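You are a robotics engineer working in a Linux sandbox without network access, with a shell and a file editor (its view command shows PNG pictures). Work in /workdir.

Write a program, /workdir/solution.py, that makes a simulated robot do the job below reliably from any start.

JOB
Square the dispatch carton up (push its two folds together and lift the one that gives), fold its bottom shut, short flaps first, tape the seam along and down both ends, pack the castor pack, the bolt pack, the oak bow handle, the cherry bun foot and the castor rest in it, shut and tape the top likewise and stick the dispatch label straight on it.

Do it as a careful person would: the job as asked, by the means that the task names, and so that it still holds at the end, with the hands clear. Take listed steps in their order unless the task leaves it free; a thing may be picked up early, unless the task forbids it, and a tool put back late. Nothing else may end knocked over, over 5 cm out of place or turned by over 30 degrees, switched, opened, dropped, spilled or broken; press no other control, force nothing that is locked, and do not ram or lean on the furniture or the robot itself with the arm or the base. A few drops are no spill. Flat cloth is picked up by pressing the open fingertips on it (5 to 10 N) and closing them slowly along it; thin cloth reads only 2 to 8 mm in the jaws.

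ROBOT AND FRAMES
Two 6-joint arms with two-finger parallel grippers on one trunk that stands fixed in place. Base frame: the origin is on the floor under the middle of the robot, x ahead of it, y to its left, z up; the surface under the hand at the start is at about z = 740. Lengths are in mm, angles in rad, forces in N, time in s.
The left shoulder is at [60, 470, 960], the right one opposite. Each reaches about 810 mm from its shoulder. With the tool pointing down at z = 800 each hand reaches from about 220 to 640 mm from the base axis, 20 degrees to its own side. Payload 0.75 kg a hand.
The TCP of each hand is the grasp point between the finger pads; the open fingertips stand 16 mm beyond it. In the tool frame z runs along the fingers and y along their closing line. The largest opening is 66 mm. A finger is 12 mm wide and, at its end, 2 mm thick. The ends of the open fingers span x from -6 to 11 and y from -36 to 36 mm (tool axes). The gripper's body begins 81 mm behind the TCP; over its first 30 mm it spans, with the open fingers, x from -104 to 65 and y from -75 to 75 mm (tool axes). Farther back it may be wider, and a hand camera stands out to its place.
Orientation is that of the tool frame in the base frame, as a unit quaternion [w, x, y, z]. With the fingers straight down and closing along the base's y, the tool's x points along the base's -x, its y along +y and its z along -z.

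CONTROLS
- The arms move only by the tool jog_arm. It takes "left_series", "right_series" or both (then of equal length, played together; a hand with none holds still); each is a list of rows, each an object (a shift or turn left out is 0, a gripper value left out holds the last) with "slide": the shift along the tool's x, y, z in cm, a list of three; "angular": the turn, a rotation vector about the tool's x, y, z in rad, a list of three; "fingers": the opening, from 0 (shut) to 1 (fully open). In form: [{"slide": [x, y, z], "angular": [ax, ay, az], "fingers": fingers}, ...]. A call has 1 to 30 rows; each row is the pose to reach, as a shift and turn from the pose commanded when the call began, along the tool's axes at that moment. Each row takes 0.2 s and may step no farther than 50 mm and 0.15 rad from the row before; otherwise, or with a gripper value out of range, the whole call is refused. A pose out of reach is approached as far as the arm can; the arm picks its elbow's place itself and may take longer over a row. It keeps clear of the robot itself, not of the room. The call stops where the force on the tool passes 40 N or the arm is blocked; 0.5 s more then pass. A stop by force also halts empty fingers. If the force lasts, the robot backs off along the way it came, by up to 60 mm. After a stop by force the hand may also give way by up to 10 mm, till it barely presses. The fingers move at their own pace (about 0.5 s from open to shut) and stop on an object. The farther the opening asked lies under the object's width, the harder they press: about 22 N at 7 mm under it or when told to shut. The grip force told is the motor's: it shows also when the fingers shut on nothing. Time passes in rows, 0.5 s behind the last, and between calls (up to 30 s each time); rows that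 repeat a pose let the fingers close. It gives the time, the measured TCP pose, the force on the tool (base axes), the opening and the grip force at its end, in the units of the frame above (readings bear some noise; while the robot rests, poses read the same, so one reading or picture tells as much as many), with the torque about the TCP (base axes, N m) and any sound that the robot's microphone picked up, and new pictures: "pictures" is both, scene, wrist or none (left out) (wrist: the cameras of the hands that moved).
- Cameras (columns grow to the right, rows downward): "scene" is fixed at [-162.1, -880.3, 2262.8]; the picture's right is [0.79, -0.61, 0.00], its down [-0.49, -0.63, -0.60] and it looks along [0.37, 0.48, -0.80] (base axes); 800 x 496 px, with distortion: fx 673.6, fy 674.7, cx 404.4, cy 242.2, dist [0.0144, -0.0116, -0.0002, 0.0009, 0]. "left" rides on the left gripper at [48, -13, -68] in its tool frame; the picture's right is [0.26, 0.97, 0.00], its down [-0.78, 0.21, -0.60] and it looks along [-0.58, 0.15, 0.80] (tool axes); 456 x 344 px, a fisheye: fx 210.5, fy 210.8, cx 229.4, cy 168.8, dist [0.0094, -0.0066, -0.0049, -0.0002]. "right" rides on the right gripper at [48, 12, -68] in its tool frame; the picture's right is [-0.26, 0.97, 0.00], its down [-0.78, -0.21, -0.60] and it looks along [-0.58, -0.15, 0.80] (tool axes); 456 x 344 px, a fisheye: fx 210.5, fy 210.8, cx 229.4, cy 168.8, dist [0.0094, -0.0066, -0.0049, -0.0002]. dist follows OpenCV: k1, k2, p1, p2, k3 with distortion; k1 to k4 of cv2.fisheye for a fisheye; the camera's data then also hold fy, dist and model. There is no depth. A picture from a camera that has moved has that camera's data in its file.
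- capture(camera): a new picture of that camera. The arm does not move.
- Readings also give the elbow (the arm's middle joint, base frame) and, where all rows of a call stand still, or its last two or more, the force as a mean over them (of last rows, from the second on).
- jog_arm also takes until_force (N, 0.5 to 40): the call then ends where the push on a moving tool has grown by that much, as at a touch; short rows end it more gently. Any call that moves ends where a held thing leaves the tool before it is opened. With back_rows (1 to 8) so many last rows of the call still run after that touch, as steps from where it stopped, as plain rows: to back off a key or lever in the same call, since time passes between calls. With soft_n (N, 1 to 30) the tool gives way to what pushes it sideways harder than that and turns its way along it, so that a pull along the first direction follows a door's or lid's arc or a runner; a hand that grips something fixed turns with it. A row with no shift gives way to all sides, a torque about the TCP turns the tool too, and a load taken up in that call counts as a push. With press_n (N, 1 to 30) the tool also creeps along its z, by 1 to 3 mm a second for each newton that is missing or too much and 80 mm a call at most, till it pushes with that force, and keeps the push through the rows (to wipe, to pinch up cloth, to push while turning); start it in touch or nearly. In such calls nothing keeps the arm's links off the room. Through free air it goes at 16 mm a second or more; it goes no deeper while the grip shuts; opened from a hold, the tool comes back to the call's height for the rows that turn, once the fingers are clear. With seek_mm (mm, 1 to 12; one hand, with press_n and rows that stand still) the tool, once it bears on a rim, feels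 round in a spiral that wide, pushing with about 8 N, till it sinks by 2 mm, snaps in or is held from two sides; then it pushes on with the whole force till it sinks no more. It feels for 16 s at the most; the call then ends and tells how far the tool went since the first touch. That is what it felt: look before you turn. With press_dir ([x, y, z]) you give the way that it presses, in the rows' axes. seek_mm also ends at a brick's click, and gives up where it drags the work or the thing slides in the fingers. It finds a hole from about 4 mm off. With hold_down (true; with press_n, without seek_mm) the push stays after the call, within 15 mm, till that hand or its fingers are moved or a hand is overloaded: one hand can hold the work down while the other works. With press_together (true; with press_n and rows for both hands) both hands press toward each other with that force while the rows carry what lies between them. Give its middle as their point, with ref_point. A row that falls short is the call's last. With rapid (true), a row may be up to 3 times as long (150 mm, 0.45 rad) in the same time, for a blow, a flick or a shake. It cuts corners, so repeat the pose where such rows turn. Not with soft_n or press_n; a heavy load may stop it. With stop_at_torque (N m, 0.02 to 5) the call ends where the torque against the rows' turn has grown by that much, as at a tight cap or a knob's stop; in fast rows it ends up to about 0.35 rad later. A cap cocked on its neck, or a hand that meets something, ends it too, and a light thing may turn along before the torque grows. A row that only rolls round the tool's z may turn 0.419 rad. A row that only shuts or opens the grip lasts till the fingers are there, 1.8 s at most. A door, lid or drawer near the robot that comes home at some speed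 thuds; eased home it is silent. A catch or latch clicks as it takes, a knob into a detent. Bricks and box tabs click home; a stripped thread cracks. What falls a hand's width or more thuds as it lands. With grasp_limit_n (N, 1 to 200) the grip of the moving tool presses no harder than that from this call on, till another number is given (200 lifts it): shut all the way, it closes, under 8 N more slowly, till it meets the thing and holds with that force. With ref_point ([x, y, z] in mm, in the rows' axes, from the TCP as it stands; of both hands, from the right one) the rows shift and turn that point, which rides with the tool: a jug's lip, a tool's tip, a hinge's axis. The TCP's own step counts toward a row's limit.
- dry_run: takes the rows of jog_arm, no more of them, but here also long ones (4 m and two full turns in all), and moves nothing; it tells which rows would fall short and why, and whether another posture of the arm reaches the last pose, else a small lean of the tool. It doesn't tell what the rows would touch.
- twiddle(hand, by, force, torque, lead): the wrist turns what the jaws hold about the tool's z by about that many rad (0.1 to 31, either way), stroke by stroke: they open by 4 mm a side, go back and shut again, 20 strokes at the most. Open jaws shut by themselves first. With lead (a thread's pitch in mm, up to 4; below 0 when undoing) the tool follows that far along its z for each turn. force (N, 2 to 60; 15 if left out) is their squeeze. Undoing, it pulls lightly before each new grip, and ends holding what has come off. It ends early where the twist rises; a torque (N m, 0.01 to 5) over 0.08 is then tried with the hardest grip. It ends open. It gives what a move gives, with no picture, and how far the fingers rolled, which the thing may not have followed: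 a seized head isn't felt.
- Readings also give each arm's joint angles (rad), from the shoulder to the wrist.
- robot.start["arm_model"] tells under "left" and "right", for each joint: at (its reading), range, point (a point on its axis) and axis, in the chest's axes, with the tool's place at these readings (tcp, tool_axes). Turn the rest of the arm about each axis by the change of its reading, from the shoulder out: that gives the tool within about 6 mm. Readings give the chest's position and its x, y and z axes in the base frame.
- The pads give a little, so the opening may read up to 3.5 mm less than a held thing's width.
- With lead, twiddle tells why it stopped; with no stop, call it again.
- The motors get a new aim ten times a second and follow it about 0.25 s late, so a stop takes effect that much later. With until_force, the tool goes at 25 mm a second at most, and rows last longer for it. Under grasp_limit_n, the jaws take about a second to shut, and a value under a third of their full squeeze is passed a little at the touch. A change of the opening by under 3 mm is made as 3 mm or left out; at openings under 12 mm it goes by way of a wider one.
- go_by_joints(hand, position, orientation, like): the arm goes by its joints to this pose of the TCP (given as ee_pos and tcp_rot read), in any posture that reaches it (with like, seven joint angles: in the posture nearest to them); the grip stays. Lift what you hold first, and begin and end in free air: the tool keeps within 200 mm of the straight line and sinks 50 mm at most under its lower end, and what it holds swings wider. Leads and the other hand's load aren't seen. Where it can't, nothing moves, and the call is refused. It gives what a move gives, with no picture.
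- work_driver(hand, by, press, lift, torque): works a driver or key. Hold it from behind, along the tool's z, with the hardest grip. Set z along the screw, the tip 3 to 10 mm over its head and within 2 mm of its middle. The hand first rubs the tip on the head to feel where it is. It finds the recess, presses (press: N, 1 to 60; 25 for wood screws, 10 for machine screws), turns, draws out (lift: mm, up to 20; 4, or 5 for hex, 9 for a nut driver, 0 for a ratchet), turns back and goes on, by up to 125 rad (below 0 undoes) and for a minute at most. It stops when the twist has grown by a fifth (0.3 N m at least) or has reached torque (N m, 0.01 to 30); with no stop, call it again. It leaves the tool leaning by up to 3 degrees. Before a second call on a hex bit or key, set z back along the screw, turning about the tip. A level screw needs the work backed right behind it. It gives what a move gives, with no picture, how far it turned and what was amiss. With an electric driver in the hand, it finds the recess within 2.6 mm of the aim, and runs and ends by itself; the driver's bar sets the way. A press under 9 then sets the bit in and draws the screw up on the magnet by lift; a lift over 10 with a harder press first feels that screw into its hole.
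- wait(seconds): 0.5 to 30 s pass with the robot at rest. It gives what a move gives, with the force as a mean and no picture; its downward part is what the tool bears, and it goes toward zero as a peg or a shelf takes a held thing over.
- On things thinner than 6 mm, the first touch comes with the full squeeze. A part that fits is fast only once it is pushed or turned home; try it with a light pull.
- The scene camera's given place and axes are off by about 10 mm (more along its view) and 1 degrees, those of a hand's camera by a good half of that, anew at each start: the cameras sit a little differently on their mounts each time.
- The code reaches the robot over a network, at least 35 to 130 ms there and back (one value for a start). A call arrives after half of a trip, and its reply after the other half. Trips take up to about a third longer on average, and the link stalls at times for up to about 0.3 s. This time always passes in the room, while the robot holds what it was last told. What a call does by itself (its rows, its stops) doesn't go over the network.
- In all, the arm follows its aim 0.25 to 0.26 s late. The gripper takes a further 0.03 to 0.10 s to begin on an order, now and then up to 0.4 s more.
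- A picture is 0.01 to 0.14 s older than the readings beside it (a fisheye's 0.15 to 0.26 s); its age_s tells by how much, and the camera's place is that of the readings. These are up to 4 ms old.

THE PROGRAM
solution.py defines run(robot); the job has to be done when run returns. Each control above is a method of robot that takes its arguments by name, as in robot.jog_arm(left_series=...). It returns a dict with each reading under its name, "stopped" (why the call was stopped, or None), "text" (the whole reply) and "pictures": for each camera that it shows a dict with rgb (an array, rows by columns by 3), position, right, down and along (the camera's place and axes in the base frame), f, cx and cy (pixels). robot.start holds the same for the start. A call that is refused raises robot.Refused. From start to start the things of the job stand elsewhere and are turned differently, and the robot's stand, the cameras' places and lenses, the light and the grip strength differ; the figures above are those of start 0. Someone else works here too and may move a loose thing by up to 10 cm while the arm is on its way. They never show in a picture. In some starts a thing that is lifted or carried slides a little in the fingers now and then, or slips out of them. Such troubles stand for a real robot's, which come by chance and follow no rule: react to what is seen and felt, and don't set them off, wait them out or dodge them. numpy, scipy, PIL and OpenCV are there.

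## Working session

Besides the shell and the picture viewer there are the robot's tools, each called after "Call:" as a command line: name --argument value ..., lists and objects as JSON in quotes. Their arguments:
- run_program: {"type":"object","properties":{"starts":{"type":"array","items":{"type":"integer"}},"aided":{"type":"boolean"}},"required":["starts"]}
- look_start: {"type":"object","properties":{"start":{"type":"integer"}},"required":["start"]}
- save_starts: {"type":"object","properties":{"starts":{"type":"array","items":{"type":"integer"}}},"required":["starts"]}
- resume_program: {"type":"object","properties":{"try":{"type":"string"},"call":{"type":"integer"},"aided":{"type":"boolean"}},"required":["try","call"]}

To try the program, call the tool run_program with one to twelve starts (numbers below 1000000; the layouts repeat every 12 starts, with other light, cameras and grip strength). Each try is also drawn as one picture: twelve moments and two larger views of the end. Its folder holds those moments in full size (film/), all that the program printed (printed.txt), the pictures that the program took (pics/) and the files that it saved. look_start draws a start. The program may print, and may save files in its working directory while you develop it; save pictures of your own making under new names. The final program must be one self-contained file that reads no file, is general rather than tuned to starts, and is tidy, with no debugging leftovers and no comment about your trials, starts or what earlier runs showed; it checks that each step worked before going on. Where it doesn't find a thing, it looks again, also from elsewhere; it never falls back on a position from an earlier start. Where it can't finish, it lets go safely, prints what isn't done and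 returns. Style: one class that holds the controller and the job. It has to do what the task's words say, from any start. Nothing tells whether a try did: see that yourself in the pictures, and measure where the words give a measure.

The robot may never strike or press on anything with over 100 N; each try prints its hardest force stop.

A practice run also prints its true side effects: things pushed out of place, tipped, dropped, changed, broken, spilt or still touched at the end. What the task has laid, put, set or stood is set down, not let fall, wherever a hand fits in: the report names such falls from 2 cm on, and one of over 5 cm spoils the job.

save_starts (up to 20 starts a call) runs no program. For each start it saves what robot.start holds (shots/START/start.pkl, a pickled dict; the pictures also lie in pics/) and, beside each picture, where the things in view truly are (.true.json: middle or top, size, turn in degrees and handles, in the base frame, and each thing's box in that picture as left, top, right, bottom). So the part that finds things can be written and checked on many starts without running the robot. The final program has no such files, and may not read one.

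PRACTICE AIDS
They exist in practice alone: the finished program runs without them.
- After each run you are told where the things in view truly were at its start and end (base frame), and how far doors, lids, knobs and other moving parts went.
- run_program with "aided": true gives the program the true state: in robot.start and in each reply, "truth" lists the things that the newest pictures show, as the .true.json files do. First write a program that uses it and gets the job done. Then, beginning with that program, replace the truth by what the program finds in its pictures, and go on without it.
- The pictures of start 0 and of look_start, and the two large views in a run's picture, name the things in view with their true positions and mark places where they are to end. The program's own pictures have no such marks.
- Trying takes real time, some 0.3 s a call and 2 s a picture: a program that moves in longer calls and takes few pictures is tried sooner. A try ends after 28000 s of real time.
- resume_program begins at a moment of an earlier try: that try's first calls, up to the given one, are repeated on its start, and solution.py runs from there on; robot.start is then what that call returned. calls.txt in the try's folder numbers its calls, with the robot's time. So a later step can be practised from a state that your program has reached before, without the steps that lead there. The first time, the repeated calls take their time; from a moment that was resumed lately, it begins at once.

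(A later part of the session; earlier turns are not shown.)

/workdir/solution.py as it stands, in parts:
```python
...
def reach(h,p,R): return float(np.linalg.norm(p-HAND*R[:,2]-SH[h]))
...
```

```bash
cd /workdir; cat > dev/p0.py <<'E'
"""Square up, tape, pack, close and label a dispatch carton with two soft arms."""
import cv2
import numpy as np
from scipy.ndimage import gaussian_filter, map_coordinates
from scipy.optimize import least_squares
from scipy.spatial.transform import Rotation


# ---------------------------------------------------------------- geometry (mm, degrees)

def vec(*a):
    return np.array(a, float)


def norm(v):
    return float(np.linalg.norm(v))


def unit(v):
    return np.asarray(v, float) / norm(v)


def sind(d):
    return np.sin(np.radians(d))


def cosd(d):
    return np.cos(np.radians(d))


def wrap(a, period=360.0):
    return (a + period / 2) % period - period / 2


def heading(v):
    return float(np.degrees(np.arctan2(v[1], v[0])))


def rot(v):
    """Rotation matrix of a rotation vector in radians."""
    return cv2.Rodrigues(np.asarray(v, float))[0]


def rotvec(R):
    return Rotation.from_matrix(R).as_rotvec()


def Rx(d):
    return rot([np.radians(d), 0, 0])


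def Ry(d):
    return rot([0, np.radians(d), 0])


def Rz(d):
    return rot([0, 0, np.radians(d)])


def axes(z, y):
    """Orientation with this z axis and its y axis as near to y as can be."""
    z = unit(z)
    y = unit(y - z * np.dot(y, z))
    return np.column_stack([np.cross(y, z), y, z])


X, Y, Z = np.eye(3)
DOWN = axes(-Z, Y)
TABLE = 740.0


def leaning(head, lean, roll=0):
    """Tool tipped from straight down toward a heading; at roll 0 its camera is underneath."""
    return Rz(head) @ Ry(-lean) @ DOWN @ Rz(roll)


# ---------------------------------------------------------------- the arms

HANDS = ("left", "right")
SIDE = {"left": 1, "right": -1}
UPPER_ARM, FOREARM, HAND, ELBOW_BEND, TIP = 305.9, 300.0, 200.0, 0.1965, 16.0
FULL_OPEN = 66.0
JOINT_LOW = vec(-3.054, -1.815, 0.035, -3.054, -1.833, -3.054)
JOINT_HIGH = vec(3.054, 1.222, 3.107, 3.054, 2.199, 3.054)
STIFFNESS = vec(75, 100, 200, 71, 160, 19)                  # N m / rad
FRICTION = np.radians([0.25, 0.6, 0.58, 0.25, 0.18, 0.4])   # lag behind the command
SAG = np.radians([0, 0.13, 0.15, 0.85, 0.5, 0])             # per N m of own weight
FLEX = np.radians([0, 0, 0, 1.1, 0.5, 0])                   # per N m, unseen by the motors


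def shoulder(hand):
    return vec(60, 470 * SIDE[hand], 960)


def forward(hand, q):
    """TCP, tool axes, Jacobian (m, rad) and the joint torques of the arm's own weight."""
    s, base = -SIDE[hand], shoulder(hand)
    waist = rot([0, 0, s * q[0]])
    elbow = base + waist @ rot([0, q[1] + ELBOW_BEND, 0])[:, 2] * UPPER_ARM
    fore = waist @ rot([0, q[1] + q[2], 0])
    wrist = elbow + fore[:, 2] * FOREARM
    rolled = fore @ rot([0, 0, s * q[3]])
    bent = rolled @ rot([0, q[4], 0])
    R = bent @ rot([0, 0, s * q[5]])
    p = wrist + HAND * R[:, 2]
    axis = np.array([s * Z, waist[:, 1], waist[:, 1], s * fore[:, 2], rolled[:, 1], s * R[:, 2]])
    pivot = np.array([base, base, elbow, wrist, wrist, wrist])
    lever = np.cross(axis, p - pivot) / 1000
    weight = np.zeros(6)
    for newton, place, n in ((8, (base + elbow) / 2, 2), (9, (elbow + wrist) / 2, 3),
                             (9, wrist + 70 * R[:, 2], 6)):
        arm = (place - pivot[:n]) / 1000
        weight[:n] -= newton * (axis[:n, 0] * arm[:, 1] - axis[:n, 1] * arm[:, 0])
    return p, R, np.hstack([lever, axis]).T, weight


def inverse(hand, p, R):
    """Joint angles of both wrist postures; none when the pose is out of reach."""
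    s = -SIDE[hand]
    w = p - HAND * R[:, 2] - shoulder(hand)
    d = norm(w)
    if not 60 < d < UPPER_ARM + FOREARM - 0.5:
        return []
    yaw, pitch = np.arctan2(w[1], w[0]), np.arctan2(np.hypot(w[0], w[1]), w[2])
    a = pitch - np.arccos((UPPER_ARM ** 2 + d * d - FOREARM ** 2) / (2 * UPPER_ARM * d))
    b = pitch + np.arccos((FOREARM ** 2 + d * d - UPPER_ARM ** 2) / (2 * FOREARM * d))
    M = (rot([0, 0, yaw]) @ rot([0, b, 0])).T @ R
    bend = np.arccos(np.clip(M[2, 2], -1, 1))
    roll, spin = np.arctan2(M[1, 2], M[0, 2]), np.arctan2(M[2, 1], -M[2, 0])
    return [vec(s * yaw, a - ELBOW_BEND, b - a + ELBOW_BEND, s * wrap(roll + k, 2 * np.pi),
                sign * bend, s * wrap(spin + k, 2 * np.pi)) for sign, k in ((1, 0), (-1, np.pi))]


def joint_margin(q):
    return float(np.min(np.minimum(q - JOINT_LOW, JOINT_HIGH - q)))


def at_tip(p, R, *rest):
    """Waypoint that puts the fingertips, not the TCP, at p."""
    return (p - TIP * R[:, 2], R, *rest)


class Trouble(Exception):
    """A step could not be done."""


E
cat > dev/p1.py <<'E'
class CartonJob:
    """The controller of both arms and the job that they do."""

    def __init__(self, robot):
        self.robot = robot
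        self.now = dict(robot.start)
        self.offset = {h: np.zeros(6) for h in HANDS}     # joint zeros, rad
        self.mount = {h: np.zeros(6) for h in HANDS}      # camera mount errors, mm and mrad
        self.lead = {h: np.zeros(6) for h in HANDS}       # friction that is being made up for
        self.trim = {h: np.zeros(6) for h in HANDS}
        self.load = {h: None for h in HANDS}              # weight in N and its place in the tool
        self.lens, self.sent, self.plan, self.goal = {}, {}, {}, {}
        for h in HANDS:
            self.lens[h] = self.as_view(h, robot.start["pictures"][h])
            self.take_as_is(h)
        self.init_job()

    # ------------------------------------------------------------ readings

    def read_pose(self, h):
        w, x, y, z = self.now[h + "_tcp_rot"]
        return vec(*self.now[h + "_ee_pos"]), Rotation.from_quat([x, y, z, w]).as_matrix()

    def read_joints(self, h):
        told = np.delete(vec(*self.now[h + "_joint angles"]), 2)
        return self.nearest(h, *self.read_pose(h), told, strict=False)

    def joints(self, h):
        q = self.read_joints(h)
        return q + self.offset[h] + FLEX * forward(h, q)[3]

    def pose(self, h):
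        """Where the TCP truly is."""
        return forward(h, self.joints(h))[:2]

    def tip(self, h):
        p, R = self.pose(h)
        return p + TIP * R[:, 2]

    def width(self, h):
        return float(self.now[h + "_grip_width"])

    def force(self, h):
        return vec(*self.now[h + "_force"])

    # ------------------------------------------------------------ motion

    @staticmethod
    def nearest(h, p, R, q, strict=True):
        found = [q + wrap(k - q, 2 * np.pi) for k in inverse(h, p, R)]
        if found:
            return min(found, key=lambda k: np.abs(k - q).sum())
        if strict:
            raise Trouble(f"the {h} hand cannot reach {np.round(p)}")
        return q

    def take_as_is(self, h):
        """After a stop the robot holds the measured pose: plan on from there."""
        self.sent[h] = self.read_pose(h)
        self.plan[h] = self.joints(h)
        opening = self.goal[h][2] if h in self.goal else FULL_OPEN
        self.goal[h] = (*self.pose(h), opening, np.zeros(3))
        self.lead[h] = np.zeros(6)

    def command(self, h, q, push):
        """The pose to ask for so that the soft joints come to q and the tool pushes so."""
        _, R, J, weight = forward(h, q)
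        self.lead[h] = np.clip(self.lead[h] + 3 * (q - self.plan[h]), -FRICTION, FRICTION)
        self.plan[h] = q
        wrench = np.r_[push, 0, 0, 0]
        if self.load[h]:
            newton, place = self.load[h]
            wrench = wrench + newton * np.r_[Z, np.cross(R @ place, Z) / 1000]
        q = q - self.offset[h] - (FLEX + SAG) * weight + J.T @ wrench / STIFFNESS
        q = np.clip(q + self.lead[h] + self.trim[h], JOINT_LOW + 0.02, JOINT_HIGH - 0.02)
        q[2] = max(q[2], ELBOW_BEND + 0.12)
        return forward(h, q)[:2]

    def call(self, name, **args):
        reply = getattr(self.robot, name)(**args)
        self.now.update(reply)
        return reply

    def play(self, paths, hold=0, **options):
        """Run rows (p, R, opening, push) of true poses; tells whether they ran to the end."""
        count = max(len(path) for path in paths.values()) + hold
        solved = {}
        for h, path in paths.items():
            q, solved[h] = self.plan[h], []
            for way in path + path[-1:] * (count - len(path)):
                q = self.nearest(h, way[0], way[1], q)
                if joint_margin(q) < -0.1:
                    raise Trouble(f"the {h} arm cannot turn far enough at {np.round(way[0])}")
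                solved[h].append((q, way))
        rows = {h: [] for h in paths}
        last = {h: self.sent[h] for h in paths}
        for k in range(count):
            poses = {h: self.command(h, solved[h][k][0], solved[h][k][1][3]) for h in paths}
            n = max(self.steps(last[h], poses[h], 49, 0.148) for h in paths)
            for h in paths:
                self.goal[h] = solved[h][k][1]
                rows[h] += [(*self.between(last[h], poses[h], (i + 1) / n), self.goal[h][2])
                            for i in range(n)]
            last = poses
        for k in range(0, len(next(iter(rows.values()))), 30):
            series = {}
            for h in paths:
                p0, R0 = self.sent[h]
                series[h + "_series"] = [
                    {"slide": (R0.T @ (p - p0) / 10).tolist(), "angular": rotvec(R0.T @ R).tolist(),
                     "fingers": float(np.clip(g / FULL_OPEN, 0, 1))} for p, R, g in rows[h][k:k + 30]]
            reply = self.call("jog_arm", **series, **options)
            for h in paths:
                self.sent[h] = rows[h][k:k + 30][-1][:2]
            if reply["stopped"]:
                for h in paths:
                    self.take_as_is(h)
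                return False
        return True

    @staticmethod
    def steps(a, b, shift, turn):
        return max(1, int(np.ceil(max(norm(b[0] - a[0]) / shift, norm(rotvec(b[1] @ a[1].T)) / turn))))

    @staticmethod
    def between(a, b, k):
        return a[0] + k * (b[0] - a[0]), rot(k * rotvec(b[1] @ a[1].T)) @ a[1]

    def move(self, ways, step=36, **options):
        """Straight lines through waypoints (p, R, opening, push); the hands keep in step.
        An opening that is left out stays as it is, a push that is left out is none."""
        paths, last = {h: [] for h in ways}, {h: self.goal[h] for h in ways}
        for k in range(max(len(w) for w in ways.values())):
            ahead = {}
            for h, w in ways.items():
                p, R, g, push = (*w[min(k, len(w) - 1)], None, None)[:4]
                ahead[h] = (vec(*p), R, last[h][2] if g is None else g,
                            np.zeros(3) if push is None else vec(*push))
            n = max(max(self.steps(last[h], ahead[h], step, min(0.12, step / 150)),
                        int(norm(ahead[h][3] - last[h][3]) * 2 / step)) for h in ways)
            for h, (_, _, g, push) in ahead.items():
                paths[h] += [(*self.between(last[h], ahead[h], i / n), g,
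                              last[h][3] + (push - last[h][3]) * i / n) for i in range(1, n + 1)]
            last = ahead
        return self.play(paths, **options)

    def posture(self, h, p, R):
        """Joint angles for a pose, with the forearm rolled as little as can be."""
        found = [q for q in inverse(h, p, R) if joint_margin(q) > 0.03]
        if not found:
            raise Trouble(f"the {h} hand cannot reach {np.round(p)}")
        return min(found, key=lambda q: abs(q[3]))

    def swing(self, ends, **options):
        """Go to waypoints through free air along straight lines of the joints."""
        paths, n = {}, 1
        qs = {h: self.posture(h, w[0], w[1]) for h, w in ends.items()}
        for h, q in qs.items():
            probe = [forward(h, self.plan[h] + (q - self.plan[h]) * k / 8) for k in range(9)]
            n = max(n, int(np.abs(q - self.plan[h]).max() / 0.2) + 1,
                    *(-(-self.steps(a, b, 44 / 20, 0.135 / 20) * 8 // 20) for a, b in zip(probe, probe[1:])))
        for h, q in qs.items():
            g = ends[h][2] if len(ends[h]) > 2 else self.goal[h][2]
            paths[h] = [(*forward(h, self.plan[h] + (q - self.plan[h]) * k / n)[:2], g, np.zeros(3))
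                        for k in range(1, n + 1)]
        return self.play(paths, **options)

    def grip(self, openings, rows=3, **options):
        return self.play({h: [(*self.goal[h][:2], g, self.goal[h][3])] * rows
                          for h, g in openings.items()}, **options)

    def jump(self, h, p, R):
        """The robot's own joint move, which also makes the commanded pose known."""
        q = self.posture(h, p, R)
        self.sent[h] = self.command(h, q, np.zeros(3))
        self.goal[h] = (p, R, self.goal[h][2], np.zeros(3))
        x, y, z, w = Rotation.from_matrix(self.sent[h][1]).as_quat().tolist()
        reply = self.call("go_by_joints", hand=h, position=self.sent[h][0].tolist(),
                          orientation=[w, x, y, z], like=np.insert(q, 2, 0).tolist())
        if reply["stopped"]:
            self.take_as_is(h)

    # ------------------------------------------------------------ cameras

    def as_view(self, h, picture):
        p, R = self.read_pose(h)
        view = {k: picture[k] for k in ("rgb", "f", "fy", "cx", "cy", "dist")}
        looks = np.array([picture["right"], picture["down"], picture["along"]], float).T
        u, _, w = np.linalg.svd(R.T @ looks)
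        q = self.read_joints(h)
        view.update(hand=h, q=q + FLEX * forward(h, q)[3], opening=self.width(h),
                    seat=(R.T @ (vec(*picture["position"]) - p), u @ w))
        return view

    def look(self, h):
        return self.as_view(h, self.call("capture", camera=h)["pictures"][h])

    def view_pose(self, h, target, eye, head, up=10):
        """Tool pose that has the camera at eye, with target a little over the picture's middle
        and the picture's right toward the heading."""
        place, looks = self.lens[h]["seat"]
        R = axes(target - eye, vec(cosd(head - 90), sind(head - 90), 0)) @ Rx(-up) @ looks.T
        return eye - R @ place, R

E
cat > dev/zdev.py <<'E'

import pickle, os, sys, traceback, time
np.set_printoptions(precision=1, suppress=True, linewidth=200)
class Dev(CartonJob):
    def __init__(s,robot):
        s.n=0; s.f=open('log.txt','w'); s.rec=[]; s.quiet=False; s.vn=0; s.robot=robot; s.now=dict(robot.start); s.truth={}
        if s.now['t']>0:
            s.__dict__.update(pickle.load(open(s.key(),'rb'))); s.P('resumed',s.n)
        else: super().__init__(robot)
        s.upd(robot.start)
    def upd(s,r):
        for t in r.get('truth') or []: s.truth[t['name'].replace('dispatch ','').replace('carton ','')]=dict(t,t=r['t'])
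    def key(s): return '/workdir/dev/state/%.1f_%s.pkl'%(s.now['t'],'_'.join('%.1f'%x for x in list(s.now['left_ee_pos'])+list(s.now['right_ee_pos'])))
    def snap(s): pickle.dump({k:v for k,v in s.__dict__.items() if k not in('robot','f','rec','now')},open(s.key(),'wb'))
    def P(s,*a): print(*a,file=s.f,flush=True)
    def call(s,name,**a):
        r=super().call(name,**a); s.n+=1; s.upd(r); s.rec.append({k:v for k,v in r.items() if k!='pictures'})
        extra=[l for l in r['text'].split('\n') if l and not l.startswith(('left_','right_','t:','chest')) and 'joints allow' not in l and 'stops so far' not in l]
        if extra and name!='capture': s.P('  >>',s.n,extra)
        return r
    def as_view(s,h,pic):
        v=super().as_view(h,pic); v['truth']={k:t for k,t in s.truth.items() if t['t']==s.now['t']}; v['n']=s.n
        os.makedirs('views',exist_ok=True); pickle.dump((v,s.offset,s.mount),open('views/%03d_%s.pkl'%(s.n,h[0]),'wb'))
        return v
    def tr(s):
        T={k:t for k,t in s.truth.items() if t['t']==s.now['t']}; o=''
        if 'carton' in T: c=T['carton']; o+=f"C{c['centre']} y{c['yaw']} t{c['tilt']} "
        for k,t in sorted(T.items()):
            if 'now' in t and k not in('back wall','left wall'): o+=''.join(w[0]+(w[1] if w in('back','bottom') else '') for w in k.split()[:2])+f"={t['now']:.0f} "
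        if 'red tape gun' in T and getattr(s,'showgun',0): c=T['red tape gun']; o+=f"G{c['centre']} y{c['yaw']} t{c['tilt']} "
        return o.replace('.0','')
    def show(s,tag='',hs=HANDS):
        o=f'[{s.n}] {tag} t={s.now["t"]:.1f} '+s.tr()
        for h in hs:
            p,R=s.pose(h); c,C=s.goal[h][:2]
            o+=f'\n    {h[0]} p={p} e={p-c} re={np.degrees(rotvec(R@C.T))} F={s.force(h)} g={s.width(h)}'
        s.P(o); s.snap()
def run(robot):
    s=Dev(robot); t=time.time()
    try: exp(s)
    except Exception: s.P(traceback.format_exc()[-900:])
    s.P('real %.0f s, sim %.0f s'%(time.time()-t,s.now['t'])); pickle.dump(s.rec,open('rec.pkl','wb'))
E
cat > dev/e.py <<'E'
    def init_job(self): pass
def exp(s):
    c=s.truth.get('carton') or s.truth['back wall']
    mid=vec(*s.truth['back wall']['centre'])+vec(0,85,0) if 'back wall' in s.truth else vec(440,-45,750)
    VIEWS=[((-130,170,380),100),((-150,260,400),105),((40,300,250),90),((0,300,200),15),((-150,170,260),-75)]
    def vp(h,k):
        d,hd=VIEWS[k]; return s.view_pose(h,mid,mid+vec(*d)*vec(1,SIDE[h],1),hd if h=='left' else 180-hd)
    for h in ('left','right'): s.jump(h,*vp(h,0))
    for k in range(5):
        s.swing({h:vp(h,k) for h in HANDS},hold=1)
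        for h in HANDS: s.look(h)
        s.show(k)
    s.swing({'left':(vec(400,300,980),DOWN),'right':(vec(400,-400,1000),DOWN)},hold=1)
    for h in HANDS: s.look(h)
    s.show()
E
cat > dev/mk.sh <<'E'
#!/bin/bash
cd /workdir/dev; cat p?.py ${1:-e.py} zdev.py > ../solution.py; python3 -m py_compile ../solution.py && echo ok
E
dev/mk.sh; python3 -c "
import pickle; s=pickle.load(open('shots/0/start.pkl','rb')); print({k:v for k,v in s['pictures']['left'].items() if k!='rgb'}); print(s['left_tcp_rot'],s['left_ee_pos'],s['left_joint angles'])"
```

```text
ok
{'position': array([ 296.1,  225.8, 1059.3]), 'right': array([-0.2531,  0.9673,  0.0162]), 'down': array([0.7851, 0.1955, 0.5878]), 'along': array([ 0.5653,  0.1615, -0.8089]), 'f': 210.5, 'cx': 229.4, 'cy': 168.8, 'fy': 210.8, 'dist': array([ 0.0094, -0.0066, -0.0049, -0.0002]), 'model': 'fisheye', 'age_s': 0.24}
[-0.007, 0.002, 1.0, 0.007] [342.6, 239.5, 991.6] [0.686, 0.054, 0.0, 1.735, 0.0, 1.374, 0.681]
```

Call:
run_program --starts '[0,1,2,3,4,5]' --aided true

```text
start 0: the program ran to its end; ended at 5 s after 4 calls; force stops 0; side effects: none; picture: runs/012_start0/film.png
truly, at the start (base frame, mm): castor pack middle [459.0, 400.0, 757.0], turned 156.0 degrees; bolt pack middle [565.0, 266.0, 755.0], turned -123.0 degrees; oak bow handle middle [423.0, 285.0, 755.0], turned 104.0 degrees; cherry bun foot middle [670.0, 282.0, 759.0], turned -176.0 degrees; castor rest middle [324.0, 363.0, 749.0], turned -139.0 degrees; dispatch label middle [462.0, -498.0, 815.0], turned -86.0 degrees; dispatch carton back bottom flap middle [336.0, -82.0, 752.0], turned to 0.0 degrees (shut 90.0, open 0.0); dispatch carton right bottom flap middle [331.0, -116.0, 745.0], turned to -0.0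 degrees (shut 90.0, open 0.0); dispatch carton back wall middle [427.0, -107.0, 752.0], turned to 178.0 degrees (shut 90.0, open 0.0); dispatch carton front bottom flap middle [382.0, 82.0, 742.0], turned to 0.0 degrees (shut 90.0, open 0.0); dispatch carton left bottom flap middle [395.0, 115.0, 749.0], turned to 0.0 degrees (shut 90.0, open 0.0); dispatch carton right wall middle [417.0, -141.0, 745.0], turned to 2.0 degrees (shut 90.0, open 0.0); dispatch carton left wall middle [481.0, 91.0, 749.0], turned to 2.0 degrees (shut 90.0, open 0.0); dispatch carton back top flap middle [517.0, -132.0, 752.0], turned to 0.0 degrees (shut 90.0, open 0.0); dispatch carton right top flap middle [504.0, -165.0, 745.0], turned to -0.0 degrees (shut 90.0, open 0.0); dispatch carton front top flap middle [562.0, 32.0, 742.0], turned to 0.0 degrees (shut 90.0, open 0.0)
truly, at the end (base frame, mm): castor pack middle [459.0, 400.0, 757.0], turned 156.0 degrees; dispatch carton inside top [429.0, 69.0, 828.0], turned -105.0 degrees; bolt pack middle [565.0, 266.0, 755.0], turned -123.0 degrees; oak bow handle middle [423.0, 285.0, 755.0], turned 104.0 degrees; cherry bun foot middle [670.0, 282.0, 759.0], turned -176.0 degrees; castor rest middle [324.0, 363.0, 749.0], turned -139.0 degrees; dispatch label middle [462.0, -498.0, 815.0], turned -86.0 degrees; dispatch carton back bottom flap middle [336.0, -82.0, 752.0], turned to 0.0 degrees (shut 90.0, open 0.0); dispatch carton back wall middle [427.0, -107.0, 752.0], turned to 178.0 degrees (shut 90.0, open 0.0); dispatch carton right wall middle [417.0, -141.0, 745.0], turned to 2.0 degrees (shut 90.0, open 0.0); dispatch carton left bottom flap middle [395.0, 115.0, 749.0], turned to 0.0 degrees (shut 90.0, open 0.0); dispatch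 carton front bottom flap middle [382.0, 82.0, 742.0], turned to 0.0 degrees (shut 90.0, open 0.0); dispatch carton left wall middle [481.0, 91.0, 749.0], turned to 2.0 degrees (shut 90.0, open 0.0); dispatch carton right top flap middle [504.0, -165.0, 745.0], turned to -0.0 degrees (shut 90.0, open 0.0); dispatch carton back top flap middle [517.0, -132.0, 752.0], turned to 0.0 degrees (shut 90.0, open 0.0); dispatch carton left top flap middle [568.0, 67.0, 749.0], turned to 0.0 degrees (shut 90.0, open 0.0)
truly, parts that move: dispatch carton back bottom flap turns from 90 (shut) to 0 (open) degrees: 0 at the start, 0 to 0 on the way, 0 at the end; dispatch carton right bottom flap turns from 90 (shut) to 0 (open) degrees: -0 at the start, -0 to -0 on the way, -0 at the end; dispatch carton back wall turns from 90 (shut) to 0 (open) degrees: 178 at the start, 178 to 178 on the way, 178 at the end; dispatch carton front bottom flap turns from 90 (shut) to 0 (open) degrees: 0 at the start, 0 to 0 on the way, 0 at the end; dispatch carton left bottom flap turns from 90 (shut) to 0 (open) degrees: 0 at the start, 0 to 0 on the way, 0 at the end; dispatch carton right wall turns from 90 (shut) to 0 (open) degrees: 2 at the start, 2 to 2 on the way, 2 at the end; dispatch carton left wall turns from 90 (shut) to 0 (open) degrees: 2 at the start, 2 to 2 on the way, 2 at the end; dispatch carton back top flap turns from 90 (shut) to 0 (open) degrees: 0 at the start, 0 to 0 on the way, 0 at the end

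start 1: the program ran to its end; ended at 4 s after 4 calls; force stops 0; side effects: none; picture: runs/012_start1/film.png
truly, at the start (base frame, mm): dispatch carton middle [424.0, 24.0, 742.0], turned -74.0 degrees; castor pack middle [605.0, 327.0, 757.0], turned 137.0 degrees; dispatch carton inside top [381.0, 11.0, 828.0], turned -74.0 degrees; bolt pack middle [493.0, 248.0, 755.0], turned 21.0 degrees; oak bow handle middle [442.0, 413.0, 755.0], turned 50.0 degrees; cherry bun foot middle [310.0, 375.0, 759.0], turned -11.0 degrees; castor rest middle [387.0, 275.0, 749.0], turned 28.0 degrees; dispatch label middle [418.0, -533.0, 815.0], turned -76.0 degrees; dispatch carton front bottom flap middle [334.0, -3.0, 742.0], turned to 0.0 degrees (shut 90.0, open 0.0); dispatch carton back bottom flap middle [382.0, -166.0, 752.0], turned to 0.0 degrees (shut 90.0, open 0.0); dispatch carton left bottom flap middle [328.0, 32.0, 749.0], turned to 0.0 degrees (shut 90.0, open 0.0); dispatch carton back wall middle [472.0, -139.0, 752.0], turned to 178.0 degrees (shut 90.0, open 0.0); dispatch carton left wall middle [414.0, 58.0, 749.0], turned to 2.0 degrees (shut 90.0, open 0.0); dispatch carton front top flap middle [514.0, 50.0, 742.0], turned to 0.0 degrees (shut 90.0, open 0.0); dispatch carton left top flap middle [500.0, 83.0, 749.0], turned to 0.0 degrees (shut 90.0, open 0.0); dispatch carton back top flap middle [562.0, -112.0, 752.0], turned to 0.0 degrees (shut 90.0, open 0.0)
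truly, at the end (base frame, mm): castor pack middle [605.0, 327.0, 757.0], turned 137.0 degrees; dispatch carton inside top [381.0, 11.0, 828.0], turned -74.0 degrees; bolt pack middle [493.0, 248.0, 755.0], turned 21.0 degrees; oak bow handle middle [442.0, 413.0, 755.0], turned 50.0 degrees; cherry bun foot middle [310.0, 375.0, 759.0], turned -11.0 degrees; castor rest middle [387.0, 275.0, 749.0], turned 28.0 degrees; dispatch label middle [418.0, -533.0, 815.0], turned -76.0 degrees; dispatch carton back bottom flap middle [382.0, -166.0, 752.0], turned to 0.0 degrees (shut 90.0, open 0.0); dispatch carton left wall middle [414.0, 58.0, 749.0], turned to 2.0 degrees (shut 90.0, open 0.0); dispatch carton left bottom flap middle [328.0, 32.0, 749.0], turned to 0.0 degrees (shut 90.0, open 0.0); dispatch carton back wall middle [472.0, -139.0, 752.0], turned to 178.0 degrees (shut 90.0, open 0.0); dispatch carton front bottom flap middle [334.0, -3.0, 742.0], turned to 0.0 degrees (shut 90.0, open 0.0); dispatch carton left top flap middle [500.0, 83.0, 749.0], turned to 0.0 degrees (shut 90.0, open 0.0); dispatch carton front top flap middle [514.0, 50.0, 742.0], turned to 0.0 degrees (shut 90.0, open 0.0); red tape gun middle [490.0, -340.0, 769.0], turned 2.0 degrees; dispatch carton back top flap middle [562.0, -112.0, 752.0], turned to 0.0 degrees (shut 90.0, open 0.0)
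truly, parts that move: dispatch carton front bottom flap turns from 90 (shut) to 0 (open) degrees: 0 at the start, 0 to 0 on the way, 0 at the end; dispatch carton back bottom flap turns from 90 (shut) to 0 (open) degrees: 0 at the start, 0 to 0 on the way, 0 at the end; dispatch carton left bottom flap turns from 90 (shut) to 0 (open) degrees: 0 at the start, 0 to 0 on the way, 0 at the end; dispatch carton back wall turns from 90 (shut) to 0 (open) degrees: 178 at the start, 178 to 178 on the way, 178 at the end; dispatch carton left wall turns from 90 (shut) to 0 (open) degrees: 2 at the start, 2 to 2 on the way, 2 at the end; dispatch carton front top flap turns from 90 (shut) to 0 (open) degrees: 0 at the start, 0 to 0 on the way, 0 at the end; dispatch carton left top flap turns from 90 (shut) to 0 (open) degrees: 0 at the start, 0 to 0 on the way, 0 at the end; dispatch carton back top flap turns from 90 (shut) to 0 (open) degrees: 0 at the start, 0 to 0 on the way, 0 at the end

start 2: the program ran to its end; ended at 4 s after 4 calls; force stops 0; side effects: none; picture: runs/012_start2/film.png
truly, at the start (base frame, mm): dispatch carton middle [503.0, 18.0, 742.0], turned -106.0 degrees; castor pack middle [547.0, 270.0, 757.0], turned 11.0 degrees; dispatch carton inside top [460.0, 31.0, 828.0], turned -106.0 degrees; bolt pack middle [555.0, 387.0, 755.0], turned 56.0 degrees; oak bow handle middle [427.0, 295.0, 755.0], turned -97.0 degrees; cherry bun foot middle [360.0, 216.0, 759.0], turned -51.0 degrees; castor rest middle [354.0, 338.0, 749.0], turned 138.0 degrees; dispatch label middle [678.0, -512.0, 815.0], turned -82.0 degrees; dispatch carton back bottom flap middle [365.0, -118.0, 752.0], turned to 0.0 degrees (shut 90.0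, open 0.0); dispatch carton right bottom flap middle [358.0, -153.0, 745.0], turned to -0.0 degrees (shut 90.0, open 0.0); dispatch carton back wall middle [455.0, -145.0, 752.0], turned to 178.0 degrees (shut 90.0, open 0.0); dispatch carton front bottom flap middle [413.0, 45.0, 742.0], turned to 0.0 degrees (shut 90.0, open 0.0); dispatch carton left bottom flap middle [426.0, 77.0, 749.0], turned to 0.0 degrees (shut 90.0, open 0.0); dispatch carton left wall middle [513.0, 52.0, 749.0], turned to 2.0 degrees (shut 90.0, open 0.0); dispatch carton back top flap middle [545.0, -171.0, 752.0], turned to 0.0 degrees (shut 90.0, open 0.0)
truly, at the end (base frame, mm): dispatch carton middle [503.0, 18.0, 742.0], turned -106.0 degrees; castor pack middle [547.0, 270.0, 757.0], turned 11.0 degrees; dispatch carton inside top [460.0, 31.0, 828.0], turned -106.0 degrees; bolt pack middle [555.0, 387.0, 755.0], turned 56.0 degrees; oak bow handle middle [427.0, 295.0, 755.0], turned -97.0 degrees; cherry bun foot middle [360.0, 216.0, 759.0], turned -51.0 degrees; castor rest middle [354.0, 338.0, 749.0], turned 138.0 degrees; dispatch label middle [678.0, -512.0, 815.0], turned -82.0 degrees; dispatch carton back bottom flap middle [365.0, -118.0, 752.0], turned to 0.0 degrees (shut 90.0, open 0.0); dispatch carton right bottom flap middle [358.0, -153.0, 745.0], turned to -0.0 degrees (shut 90.0, open 0.0); dispatch carton left bottom flap middle [426.0, 77.0, 749.0], turned to 0.0 degrees (shut 90.0, open 0.0); dispatch carton front bottom flap middle [413.0, 45.0, 742.0], turned to 0.0 degrees (shut 90.0, open 0.0); dispatch carton back wall middle [455.0, -145.0, 752.0], turned to 178.0 degrees (shut 90.0, open 0.0); dispatch carton left wall middle [513.0, 52.0,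 749.0], turned to 2.0 degrees (shut 90.0, open 0.0); dispatch carton back top flap middle [545.0, -171.0, 752.0], turned to 0.0 degrees (shut 90.0, open 0.0); dispatch carton left top flap middle [599.0, 27.0, 749.0], turned to 0.0 degrees (shut 90.0, open 0.0)
truly, parts that move: dispatch carton back bottom flap turns from 90 (shut) to 0 (open) degrees: 0 at the start, 0 to 0 on the way, 0 at the end; dispatch carton right bottom flap turns from 90 (shut) to 0 (open) degrees: -0 at the start, -0 to -0 on the way, -0 at the end; dispatch carton back wall turns from 90 (shut) to 0 (open) degrees: 178 at the start, 178 to 178 on the way, 178 at the end; dispatch carton front bottom flap turns from 90 (shut) to 0 (open) degrees: 0 at the start, 0 to 0 on the way, 0 at the end; dispatch carton left bottom flap turns from 90 (shut) to 0 (open) degrees: 0 at the start, 0 to 0 on the way, 0 at the end; dispatch carton left wall turns from 90 (shut) to 0 (open) degrees: 2 at the start, 2 to 2 on the way, 2 at the end; dispatch carton back top flap turns from 90 (shut) to 0 (open) degrees: 0 at the start, 0 to 0 on the way, 0 at the end; dispatch carton left top flap turns from 90 (shut) to 0 (open) degrees: 0 at the start, 0 to 0 on the way, 0 at the end

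start 3: the program ran to its end; ended at 4 s after 4 calls; force stops 0; side effects: none; picture: runs/012_start3/film.png
truly, at the start (base frame, mm): dispatch carton middle [491.0, 16.0, 742.0], turned -111.0 degrees; castor pack middle [646.0, 286.0, 757.0], turned -155.0 degrees; dispatch carton inside top [449.0, 32.0, 828.0], turned -111.0 degrees; bolt pack middle [469.0, 292.0, 755.0], turned 47.0 degrees; oak bow handle middle [533.0, 409.0, 755.0], turned 169.0 degrees; cherry bun foot middle [372.0, 220.0, 759.0], turned -95.0 degrees; castor rest middle [377.0, 318.0, 749.0], turned 26.0 degrees; dispatch label middle [580.0, -527.0, 815.0], turned -94.0 degrees; dispatch carton back bottom flap middle [342.0, -108.0, 752.0], turned to 0.0 degrees (shut 90.0, open 0.0); dispatch carton back wall middle [429.0, -142.0, 752.0], turned to 178.0 degrees (shut 90.0, open 0.0); dispatch carton front bottom flap middle [403.0, 50.0, 742.0], turned to 0.0 degrees (shut 90.0, open 0.0); dispatch carton back top flap middle [517.0, -176.0, 752.0], turned to 0.0 degrees (shut 90.0, open 0.0); dispatch carton left bottom flap middle [420.0, 81.0, 749.0], turned to 0.0 degrees (shut 90.0, open 0.0); dispatch carton left wall middle [503.0, 49.0, 749.0], turned to 2.0 degrees (shut 90.0, open 0.0); dispatch carton front top flap middle [578.0, -18.0, 742.0], turned to 0.0 degrees (shut 90.0, open 0.0); dispatch carton left top flap middle [587.0, 16.0, 749.0], turned to 0.0 degrees (shut 90.0, open 0.0)
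truly, at the end (base frame, mm): dispatch carton middle [491.0, 16.0, 742.0], turned -111.0 degrees; castor pack middle [646.0, 286.0, 757.0], turned -155.0 degrees; dispatch carton inside top [449.0, 32.0, 828.0], turned -111.0 degrees; bolt pack middle [469.0, 292.0, 755.0], turned 47.0 degrees; oak bow handle middle [533.0, 409.0, 755.0], turned 169.0 degrees; cherry bun foot middle [372.0, 220.0, 759.0], turned -95.0 degrees; castor rest middle [377.0, 318.0, 749.0], turned 26.0 degrees; dispatch label middle [580.0, -527.0, 815.0], turned -94.0 degrees; dispatch carton back bottom flap middle [342.0, -108.0, 752.0], turned to 0.0 degrees (shut 90.0, open 0.0); dispatch carton left bottom flap middle [420.0, 81.0, 749.0], turned to 0.0 degrees (shut 90.0, open 0.0); dispatch carton back wall middle [429.0, -142.0, 752.0], turned to 178.0 degrees (shut 90.0, open 0.0); dispatch carton front bottom flap middle [403.0, 50.0, 742.0], turned to 0.0 degrees (shut 90.0, open 0.0); dispatch carton left wall middle [503.0, 49.0, 749.0], turned to 2.0 degrees (shut 90.0, open 0.0); dispatch carton back top flap middle [517.0, -176.0, 752.0], turned to 0.0 degrees (shut 90.0, open 0.0); dispatch carton left top flap middle [587.0, 16.0, 749.0], turned to 0.0 degrees (shut 90.0, open 0.0); dispatch carton front top flap middle [578.0, -18.0, 742.0], turned to 0.0 degrees (shut 90.0, open 0.0)
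truly, parts that move: dispatch carton back bottom flap turns from 90 (shut) to 0 (open) degrees: 0 at the start, 0 to 0 on the way, 0 at the end; dispatch carton back wall turns from 90 (shut) to 0 (open) degrees: 178 at the start, 178 to 178 on the way, 178 at the end; dispatch carton front bottom flap turns from 90 (shut) to 0 (open) degrees: 0 at the start, 0 to 0 on the way, 0 at the end; dispatch carton back top flap turns from 90 (shut) to 0 (open) degrees: 0 at the start, 0 to 0 on the way, 0 at the end; dispatch carton left bottom flap turns from 90 (shut) to 0 (open) degrees: 0 at the start, 0 to 0 on the way, 0 at the end; dispatch carton left wall turns from 90 (shut) to 0 (open) degrees: 2 at the start, 2 to 2 on the way, 2 at the end; dispatch carton front top flap turns from 90 (shut) to 0 (open) degrees: 0 at the start, 0 to 0 on the way, 0 at the end; dispatch carton left top flap turns from 90 (shut) to 0 (open) degrees: 0 at the start, 0 to 0 on the way, 0 at the end

start 4: the program ran to its end; ended at 0 s after 1 calls; force stops 0; side effects: none; picture: runs/012_start4/film.png
truly, at the start (base frame, mm): dispatch carton middle [408.0, 36.0, 742.0], turned -96.0 degrees; castor pack middle [517.0, 269.0, 757.0], turned 110.0 degrees; dispatch carton inside top [363.0, 40.0, 828.0], turned -96.0 degrees; bolt pack middle [626.0, 336.0, 755.0], turned -111.0 degrees; oak bow handle middle [408.0, 376.0, 755.0], turned 41.0 degrees; cherry bun foot middle [358.0, 230.0, 759.0], turned 155.0 degrees; castor rest middle [265.0, 303.0, 749.0], turned -136.0 degrees; dispatch label middle [411.0, -520.0, 815.0], turned -85.0 degrees; dispatch carton front bottom flap middle [314.0, 46.0, 742.0], turned to 0.0 degrees (shut 90.0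, open 0.0); dispatch carton back bottom flap middle [297.0, -123.0, 752.0], turned to 0.0 degrees (shut 90.0, open 0.0); dispatch carton left bottom flap middle [322.0, 80.0, 749.0], turned to 0.0 degrees (shut 90.0, open 0.0); dispatch carton back wall middle [390.0, -133.0, 752.0], turned to 178.0 degrees (shut 90.0, open 0.0); dispatch carton left wall middle [411.0, 71.0, 749.0], turned to 2.0 degrees (shut 90.0, open 0.0); dispatch carton front top flap middle [501.0, 26.0, 742.0], turned to 0.0 degrees (shut 90.0, open 0.0); dispatch carton left top flap middle [501.0, 61.0, 749.0], turned to 0.0 degrees (shut 90.0, open 0.0); dispatch carton back top flap middle [483.0, -143.0, 752.0], turned to 0.0 degrees (shut 90.0, open 0.0)
truly, at the end (base frame, mm): dispatch carton middle [408.0, 36.0, 742.0], turned -96.0 degrees; castor pack middle [517.0, 269.0, 757.0], turned 110.0 degrees; dispatch carton inside top [363.0, 40.0, 828.0], turned -96.0 degrees; bolt pack middle [626.0, 336.0, 755.0], turned -111.0 degrees; oak bow handle middle [408.0, 376.0, 755.0], turned 41.0 degrees; cherry bun foot middle [358.0, 230.0, 759.0], turned 155.0 degrees; castor rest middle [265.0, 303.0, 749.0], turned -136.0 degrees; dispatch label middle [411.0, -520.0, 815.0], turned -85.0 degrees; dispatch carton front bottom flap middle [314.0, 46.0, 742.0], turned to 0.0 degrees (shut 90.0, open 0.0); dispatch carton back bottom flap middle [297.0, -123.0, 752.0], turned to 0.0 degrees (shut 90.0, open 0.0); dispatch carton left bottom flap middle [322.0, 80.0, 749.0], turned to 0.0 degrees (shut 90.0, open 0.0); dispatch carton back wall middle [390.0, -133.0, 752.0], turned to 178.0 degrees (shut 90.0, open 0.0); dispatch carton left wall middle [411.0, 71.0, 749.0], turned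 to 2.0 degrees (shut 90.0, open 0.0); dispatch carton front top flap middle [501.0, 26.0, 742.0], turned to 0.0 degrees (shut 90.0, open 0.0); dispatch carton back top flap middle [483.0, -143.0, 752.0], turned to 0.0 degrees (shut 90.0, open 0.0); dispatch carton left top flap middle [501.0, 61.0, 749.0], turned to 0.0 degrees (shut 90.0, open 0.0)
truly, parts that move: dispatch carton front bottom flap turns from 90 (shut) to 0 (open) degrees: 0 at the start, 0 to 0 on the way, 0 at the end; dispatch carton back bottom flap turns from 90 (shut) to 0 (open) degrees: 0 at the start, 0 to 0 on the way, 0 at the end; dispatch carton left bottom flap turns from 90 (shut) to 0 (open) degrees: 0 at the start, 0 to 0 on the way, 0 at the end; dispatch carton back wall turns from 90 (shut) to 0 (open) degrees: 178 at the start, 178 to 178 on the way, 178 at the end; dispatch carton left wall turns from 90 (shut) to 0 (open) degrees: 2 at the start, 2 to 2 on the way, 2 at the end; dispatch carton front top flap turns from 90 (shut) to 0 (open) degrees: 0 at the start, 0 to 0 on the way, 0 at the end; dispatch carton left top flap turns from 90 (shut) to 0 (open) degrees: 0 at the start, 0 to 0 on the way, 0 at the end; dispatch carton back top flap turns from 90 (shut) to 0 (open) degrees: 0 at the start, 0 to 0 on the way, 0 at the end

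start 5: the program ran to its end; ended at 4 s after 4 calls; force stops 0; side effects: none; picture: runs/012_start5/film.png
truly, at the start (base frame, mm): dispatch carton middle [445.0, 53.0, 742.0], turned -92.0 degrees; castor pack middle [416.0, 231.0, 757.0], turned 28.0 degrees; dispatch carton inside top [401.0, 55.0, 828.0], turned -92.0 degrees; bolt pack middle [571.0, 263.0, 755.0], turned 15.0 degrees; oak bow handle middle [515.0, 415.0, 755.0], turned -36.0 degrees; cherry bun foot middle [645.0, 377.0, 759.0], turned -87.0 degrees; castor rest middle [375.0, 312.0, 749.0], turned -89.0 degrees; dispatch label middle [630.0, -521.0, 815.0], turned -92.0 degrees; dispatch carton back bottom flap middle [344.0, -113.0, 752.0], turned to 0.0 degrees (shut 90.0, open 0.0); dispatch carton front bottom flap middle [352.0, 57.0, 742.0], turned to 0.0 degrees (shut 90.0, open 0.0); dispatch carton left bottom flap middle [357.0, 92.0, 749.0], turned to 0.0 degrees (shut 90.0, open 0.0); dispatch carton back wall middle [438.0, -117.0, 752.0], turned to 178.0 degrees (shut 90.0, open 0.0); dispatch carton left wall middle [447.0, 88.0, 749.0], turned to 2.0 degrees (shut 90.0, open 0.0); dispatch carton back top flap middle [532.0, -121.0, 752.0], turned to 0.0 degrees (shut 90.0, open 0.0); dispatch carton front top flap middle [539.0, 49.0, 742.0], turned to 0.0 degrees (shut 90.0, open 0.0); dispatch carton left top flap middle [537.0, 84.0, 749.0], turned to 0.0 degrees (shut 90.0, open 0.0)
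truly, at the end (base frame, mm): dispatch carton middle [445.0, 53.0, 742.0], turned -92.0 degrees; castor pack middle [416.0, 231.0, 757.0], turned 28.0 degrees; dispatch carton inside top [401.0, 55.0, 828.0], turned -92.0 degrees; bolt pack middle [571.0, 263.0, 755.0], turned 15.0 degrees; oak bow handle middle [515.0, 415.0, 755.0], turned -36.0 degrees; cherry bun foot middle [645.0, 377.0, 759.0], turned -87.0 degrees; castor rest middle [375.0, 312.0, 749.0], turned -89.0 degrees; dispatch label middle [630.0, -521.0, 815.0], turned -92.0 degrees; dispatch carton back bottom flap middle [344.0, -113.0, 752.0], turned to 0.0 degrees (shut 90.0, open 0.0); dispatch carton left bottom flap middle [357.0, 92.0, 749.0], turned to 0.0 degrees (shut 90.0, open 0.0); dispatch carton front bottom flap middle [352.0, 57.0, 742.0], turned to 0.0 degrees (shut 90.0, open 0.0); dispatch carton back wall middle [438.0, -117.0, 752.0], turned to 178.0 degrees (shut 90.0, open 0.0); dispatch carton left wall middle [447.0, 88.0, 749.0], turned to 2.0 degrees (shut 90.0, open 0.0); dispatch carton back top flap middle [532.0, -121.0, 752.0], turned to 0.0 degrees (shut 90.0, open 0.0); dispatch carton left top flap middle [537.0, 84.0, 749.0], turned to 0.0 degrees (shut 90.0, open 0.0); red tape gun middle [510.0, -318.0, 769.0], turned 3.0 degrees
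truly, parts that move: dispatch carton back bottom flap turns from 90 (shut) to 0 (open) degrees: 0 at the start, 0 to 0 on the way, 0 at the end; dispatch carton front bottom flap turns from 90 (shut) to 0 (open) degrees: 0 at the start, 0 to 0 on the way, 0 at the end; dispatch carton left bottom flap turns from 90 (shut) to 0 (open) degrees: 0 at the start, 0 to 0 on the way, 0 at the end; dispatch carton back wall turns from 90 (shut) to 0 (open) degrees: 178 at the start, 178 to 178 on the way, 178 at the end; dispatch carton left wall turns from 90 (shut) to 0 (open) degrees: 2 at the start, 2 to 2 on the way, 2 at the end; dispatch carton back top flap turns from 90 (shut) to 0 (open) degrees: 0 at the start, 0 to 0 on the way, 0 at the end; dispatch carton front top flap turns from 90 (shut) to 0 (open) degrees: 0 at the start, 0 to 0 on the way, 0 at the end; dispatch carton left top flap turns from 90 (shut) to 0 (open) degrees: 0 at the start, 0 to 0 on the way, 0 at the end
```

```bash
cd /workdir; for i in 1 2 3 4 5 6; do d=$(dev/L $i); echo $d $(stat -c %y $d/views/000_l.pkl $d/log.txt | cut -c12-19); tail -1 $d/log.txt; done; cat $(dev/L 6)/log.txt
```

```text
/workdir/runs/012_start5 10:17:41 10:17:48
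real 7 s, sim 4 s
/workdir/runs/012_start4 10:17:41 10:17:41
real 0 s, sim 0 s
/workdir/runs/012_start3 10:18:11 10:18:16
real 6 s, sim 4 s
/workdir/runs/012_start2 10:17:41 10:17:48
real 7 s, sim 4 s
/workdir/runs/012_start1 10:18:10 10:18:15
real 6 s, sim 4 s
/workdir/runs/012_start0 10:17:39 10:17:46
real 7 s, sim 4 s
Traceback (most recent call last):
  File "solution.py", line 405, in run
    try: exp(s)
         ~~~^^^
  File "solution.py", line 361, in exp
    for h in HANDS: s.look(h)
                    ~~~~~~^^^
  File "solution.py", line 342, in look
    return self.as_view(h, self.call("capture", camera=h)["pictures"][h])
                           ~~~~~~~~~^^^^^^^^^^^^^^^^^^^^^
  File "solution.py", line 382, in call
    r=super().call(name,**a); s.n+=1; s.upd(r); s.rec.append({k:v for k,v in r.items() if k!='pictures'})
                                      ~~~~~^^^
  File "solution.py", line 377, in upd
    for t in r.get('truth') or []: s.truth[t['name'].replace('dispatch ','').replace('carton ','')]=dict(t,t=r['t'])
                                                                                                             ~^^^^^
KeyError: 't'

real 7 s, sim 4 s
```

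```bash
cd /workdir
sed -i "s/=dict(t,t=r\['t'\])/=dict(t,t=s.now['t'])/" dev/zdev.py
python3 - <<'E'
import re
s=open('/workdir/dev/zdev.py').read()
s=s.replace("def snap(s): pickle.dump({k:v for k,v in s.__dict__.items() if k not in('robot','f','rec','now')},open(s.key(),'wb'))",
"""def snap(s):
        if hasattr(s.robot,'mock'): return
        d={k:v for k,v in s.__dict__.items() if k not in('robot','f','rec','now')}
        pickle.dump(d,open(s.key(),'wb')); os.makedirs('snaps',exist_ok=True); pickle.dump({k:v for k,v in s.now.items() if k!='pictures'},open('snaps/%d.pkl'%s.n,'wb'))""")
open('/workdir/dev/zdev.py','w').write(s)
E
cat > dev/mock.py <<'E'
"""mock.py START | mock.py RUNDIR CALL : kinematics only"""
import sys,os,pickle,json,glob,numpy as np
sys.path.insert(0,'/workdir'); import solution as S
from scipy.spatial.transform import Rotation as Rot
class Refused(Exception): pass
class Mock:
    mock=True; Refused=Refused
    def __init__(s,a):
        k=a[0] if len(a)==1 else str(int(a[0].rstrip('/').split('start')[-1].split('_')[0])%12)
        s.start=pickle.load(open(f'/workdir/shots/{k}/start.pkl','rb')); s.pics=s.start['pictures']
        s.start['truth']=list({t['name']:t for f in glob.glob(f'/workdir/shots/{k}/pics/*.true.json') for t in json.load(open(f))['things']}.values())
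        s.cmd={}; s.seat={}
        for h in S.HANDS:
            p,R=s.pose(h); c=s.pics[h]; s.seat[h]=(R.T@(c['position']-p),R.T@np.array([c['right'],c['down'],c['along']]).T)
        if len(a)>1: s.start={**pickle.load(open(f'{a[0]}/snaps/{a[1]}.pkl','rb')),'pictures':{}}
        s.now=dict(s.start); s.cmd={h:s.pose(h) for h in S.HANDS}
        if len(a)>1: s.cmd=dict(pickle.load(open('/workdir/dev/state/%.1f_%s.pkl'%(s.now['t'],'_'.join('%.1f'%x for x in list(s.now['left_ee_pos'])+list(s.now['right_ee_pos']))),'rb'))['sent'])
    def pose(s,h):
        w,x,y,z=s.start[h+'_tcp_rot']; return np.array(s.start[h+'_ee_pos']),Rot.from_quat([x,y,z,w]).as_matrix()
    def put(s,h,p,R,q=None):
        q=S.CartonJob.nearest(h,p,R,np.delete(np.array(s.now[h+'_joint angles']),2) if q is None else q,False)
        x,y,z,w=Rot.from_matrix(R).as_quat(); s.now.update({h+'_ee_pos':list(p),h+'_tcp_rot':[w,x,y,z],h+'_joint angles':list(np.insert(q,2,0))})
    def out(s,dt,**k): s.now['t']+=dt; return {**s.now,'stopped':None,'text':'','pictures':{},**k}
    def jog_arm(s,**a):
        for h in S.HANDS:
            rows=a.get(h+'_series')
            if not rows: continue
            assert len(rows)<=30; n=len(rows); p0,R0=last=s.cmd[h]
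            for r in rows:
                p,R=p0+R0@np.array(r['slide'])*10,R0@S.rot(r['angular'])
                assert S.norm(p-last[0])<=50 and S.norm(S.rotvec(R@last[1].T))<=.15; last=p,R; s.put(h,p,R); s.now[h+'_grip_width']=r['fingers']*66
            s.cmd[h]=last
        return s.out(.2*n+.6)
    def go_by_joints(s,hand,position,orientation,like):
        w,x,y,z=orientation; s.cmd[hand]=np.array(position),Rot.from_quat([x,y,z,w]).as_matrix(); s.put(hand,*s.cmd[hand],np.delete(np.array(like),2)); return s.out(2)
    def wait(s,seconds): return s.out(seconds)
    def capture(s,camera):
        c=dict(s.pics[camera])
        if camera in s.cmd:
            p,R=s.cmd[camera]; c['position']=p+R@s.seat[camera][0]; c['right'],c['down'],c['along']=(R@s.seat[camera][1]).T
        return {'stopped':None,'text':'','pictures':{camera:c}}
a=[os.path.abspath(sys.argv[1]),sys.argv[2]] if len(sys.argv)>2 else sys.argv[1:]
m=Mock(a); os.makedirs('/tmp/mock',exist_ok=True); os.chdir('/tmp/mock'); S.run(m)
t=open('log.txt').read(); print(t[t.index('Traceback'):] if 'Traceback' in t else t.split('\n')[-2])
E
dev/mk.sh; for k in 0 1 2 3 4 5 6 7 8 9 10 11; do python3 dev/mock.py $k | tail -3; done
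```

```text
ok
real 0 s, sim 21 s
real 0 s, sim 21 s
real 0 s, sim 21 s
real 0 s, sim 21 s
real 0 s, sim 21 s
real 0 s, sim 21 s

real 0 s, sim 6 s

real 0 s, sim 21 s
real 0 s, sim 21 s
real 0 s, sim 21 s
real 0 s, sim 21 s
real 0 s, sim 21 s
```

```bash
cd /workdir; python3 dev/mock.py 6; cat runs/012_start4/log.txt runs/012_start4/calls.txt
```

```text
Traceback (most recent call last):
  File "/workdir/solution.py", line 408, in run
    try: exp(s)
         ~~~^^^
  File "/workdir/solution.py", line 360, in exp
    s.swing({h:vp(h,k) for h in HANDS},hold=1)
    ~~~~~~~^^^^^^^^^^^^^^^^^^^^^^^^^^^^^^^^^^^
  File "/workdir/solution.py", line 303, in swing
    qs = {h: self.posture(h, w[0], w[1]) for h, w in ends.items()}
             ~~~~~~~~~~~~^^^^^^^^^^^^^^^
  File "/workdir/solution.py", line 297, in posture
    raise Trouble(f"the {h} hand cannot reach {np.round(p)}")
solution.Trouble: the left hand cannot reach [535. 191. 949.]

real 0 s, sim 6 s

ent call last):
  File "solution.py", line 405, in run
    try: exp(s)
         ~~~^^^
  File "solution.py", line 358, in exp
    for h in ('left','right'): s.jump(h,*vp(h,0))
                               ~~~~~~^^^^^^^^^^^^
  File "solution.py", line 324, in jump
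    reply = self.call("go_by_joints", hand=h, position=self.sent[h][0].tolist(),
                      orientation=[w, x, y, z], like=np.insert(q, 2, 0).tolist())
  File "solution.py", line 382, in call
    r=super().call(name,**a); s.n+=1; s.upd(r); s.rec.append({k:v for k,v in r.items() if k!='pictures'})
  File "solution.py", line 226, in call
    reply = getattr(self.robot, name)(**args)
           ~~~~~~~~~~~~^^
Refused: it found no way there; nothing moved

real 0 s, sim 0 scat: runs/012_start4/calls.txt: No such file or directory
```

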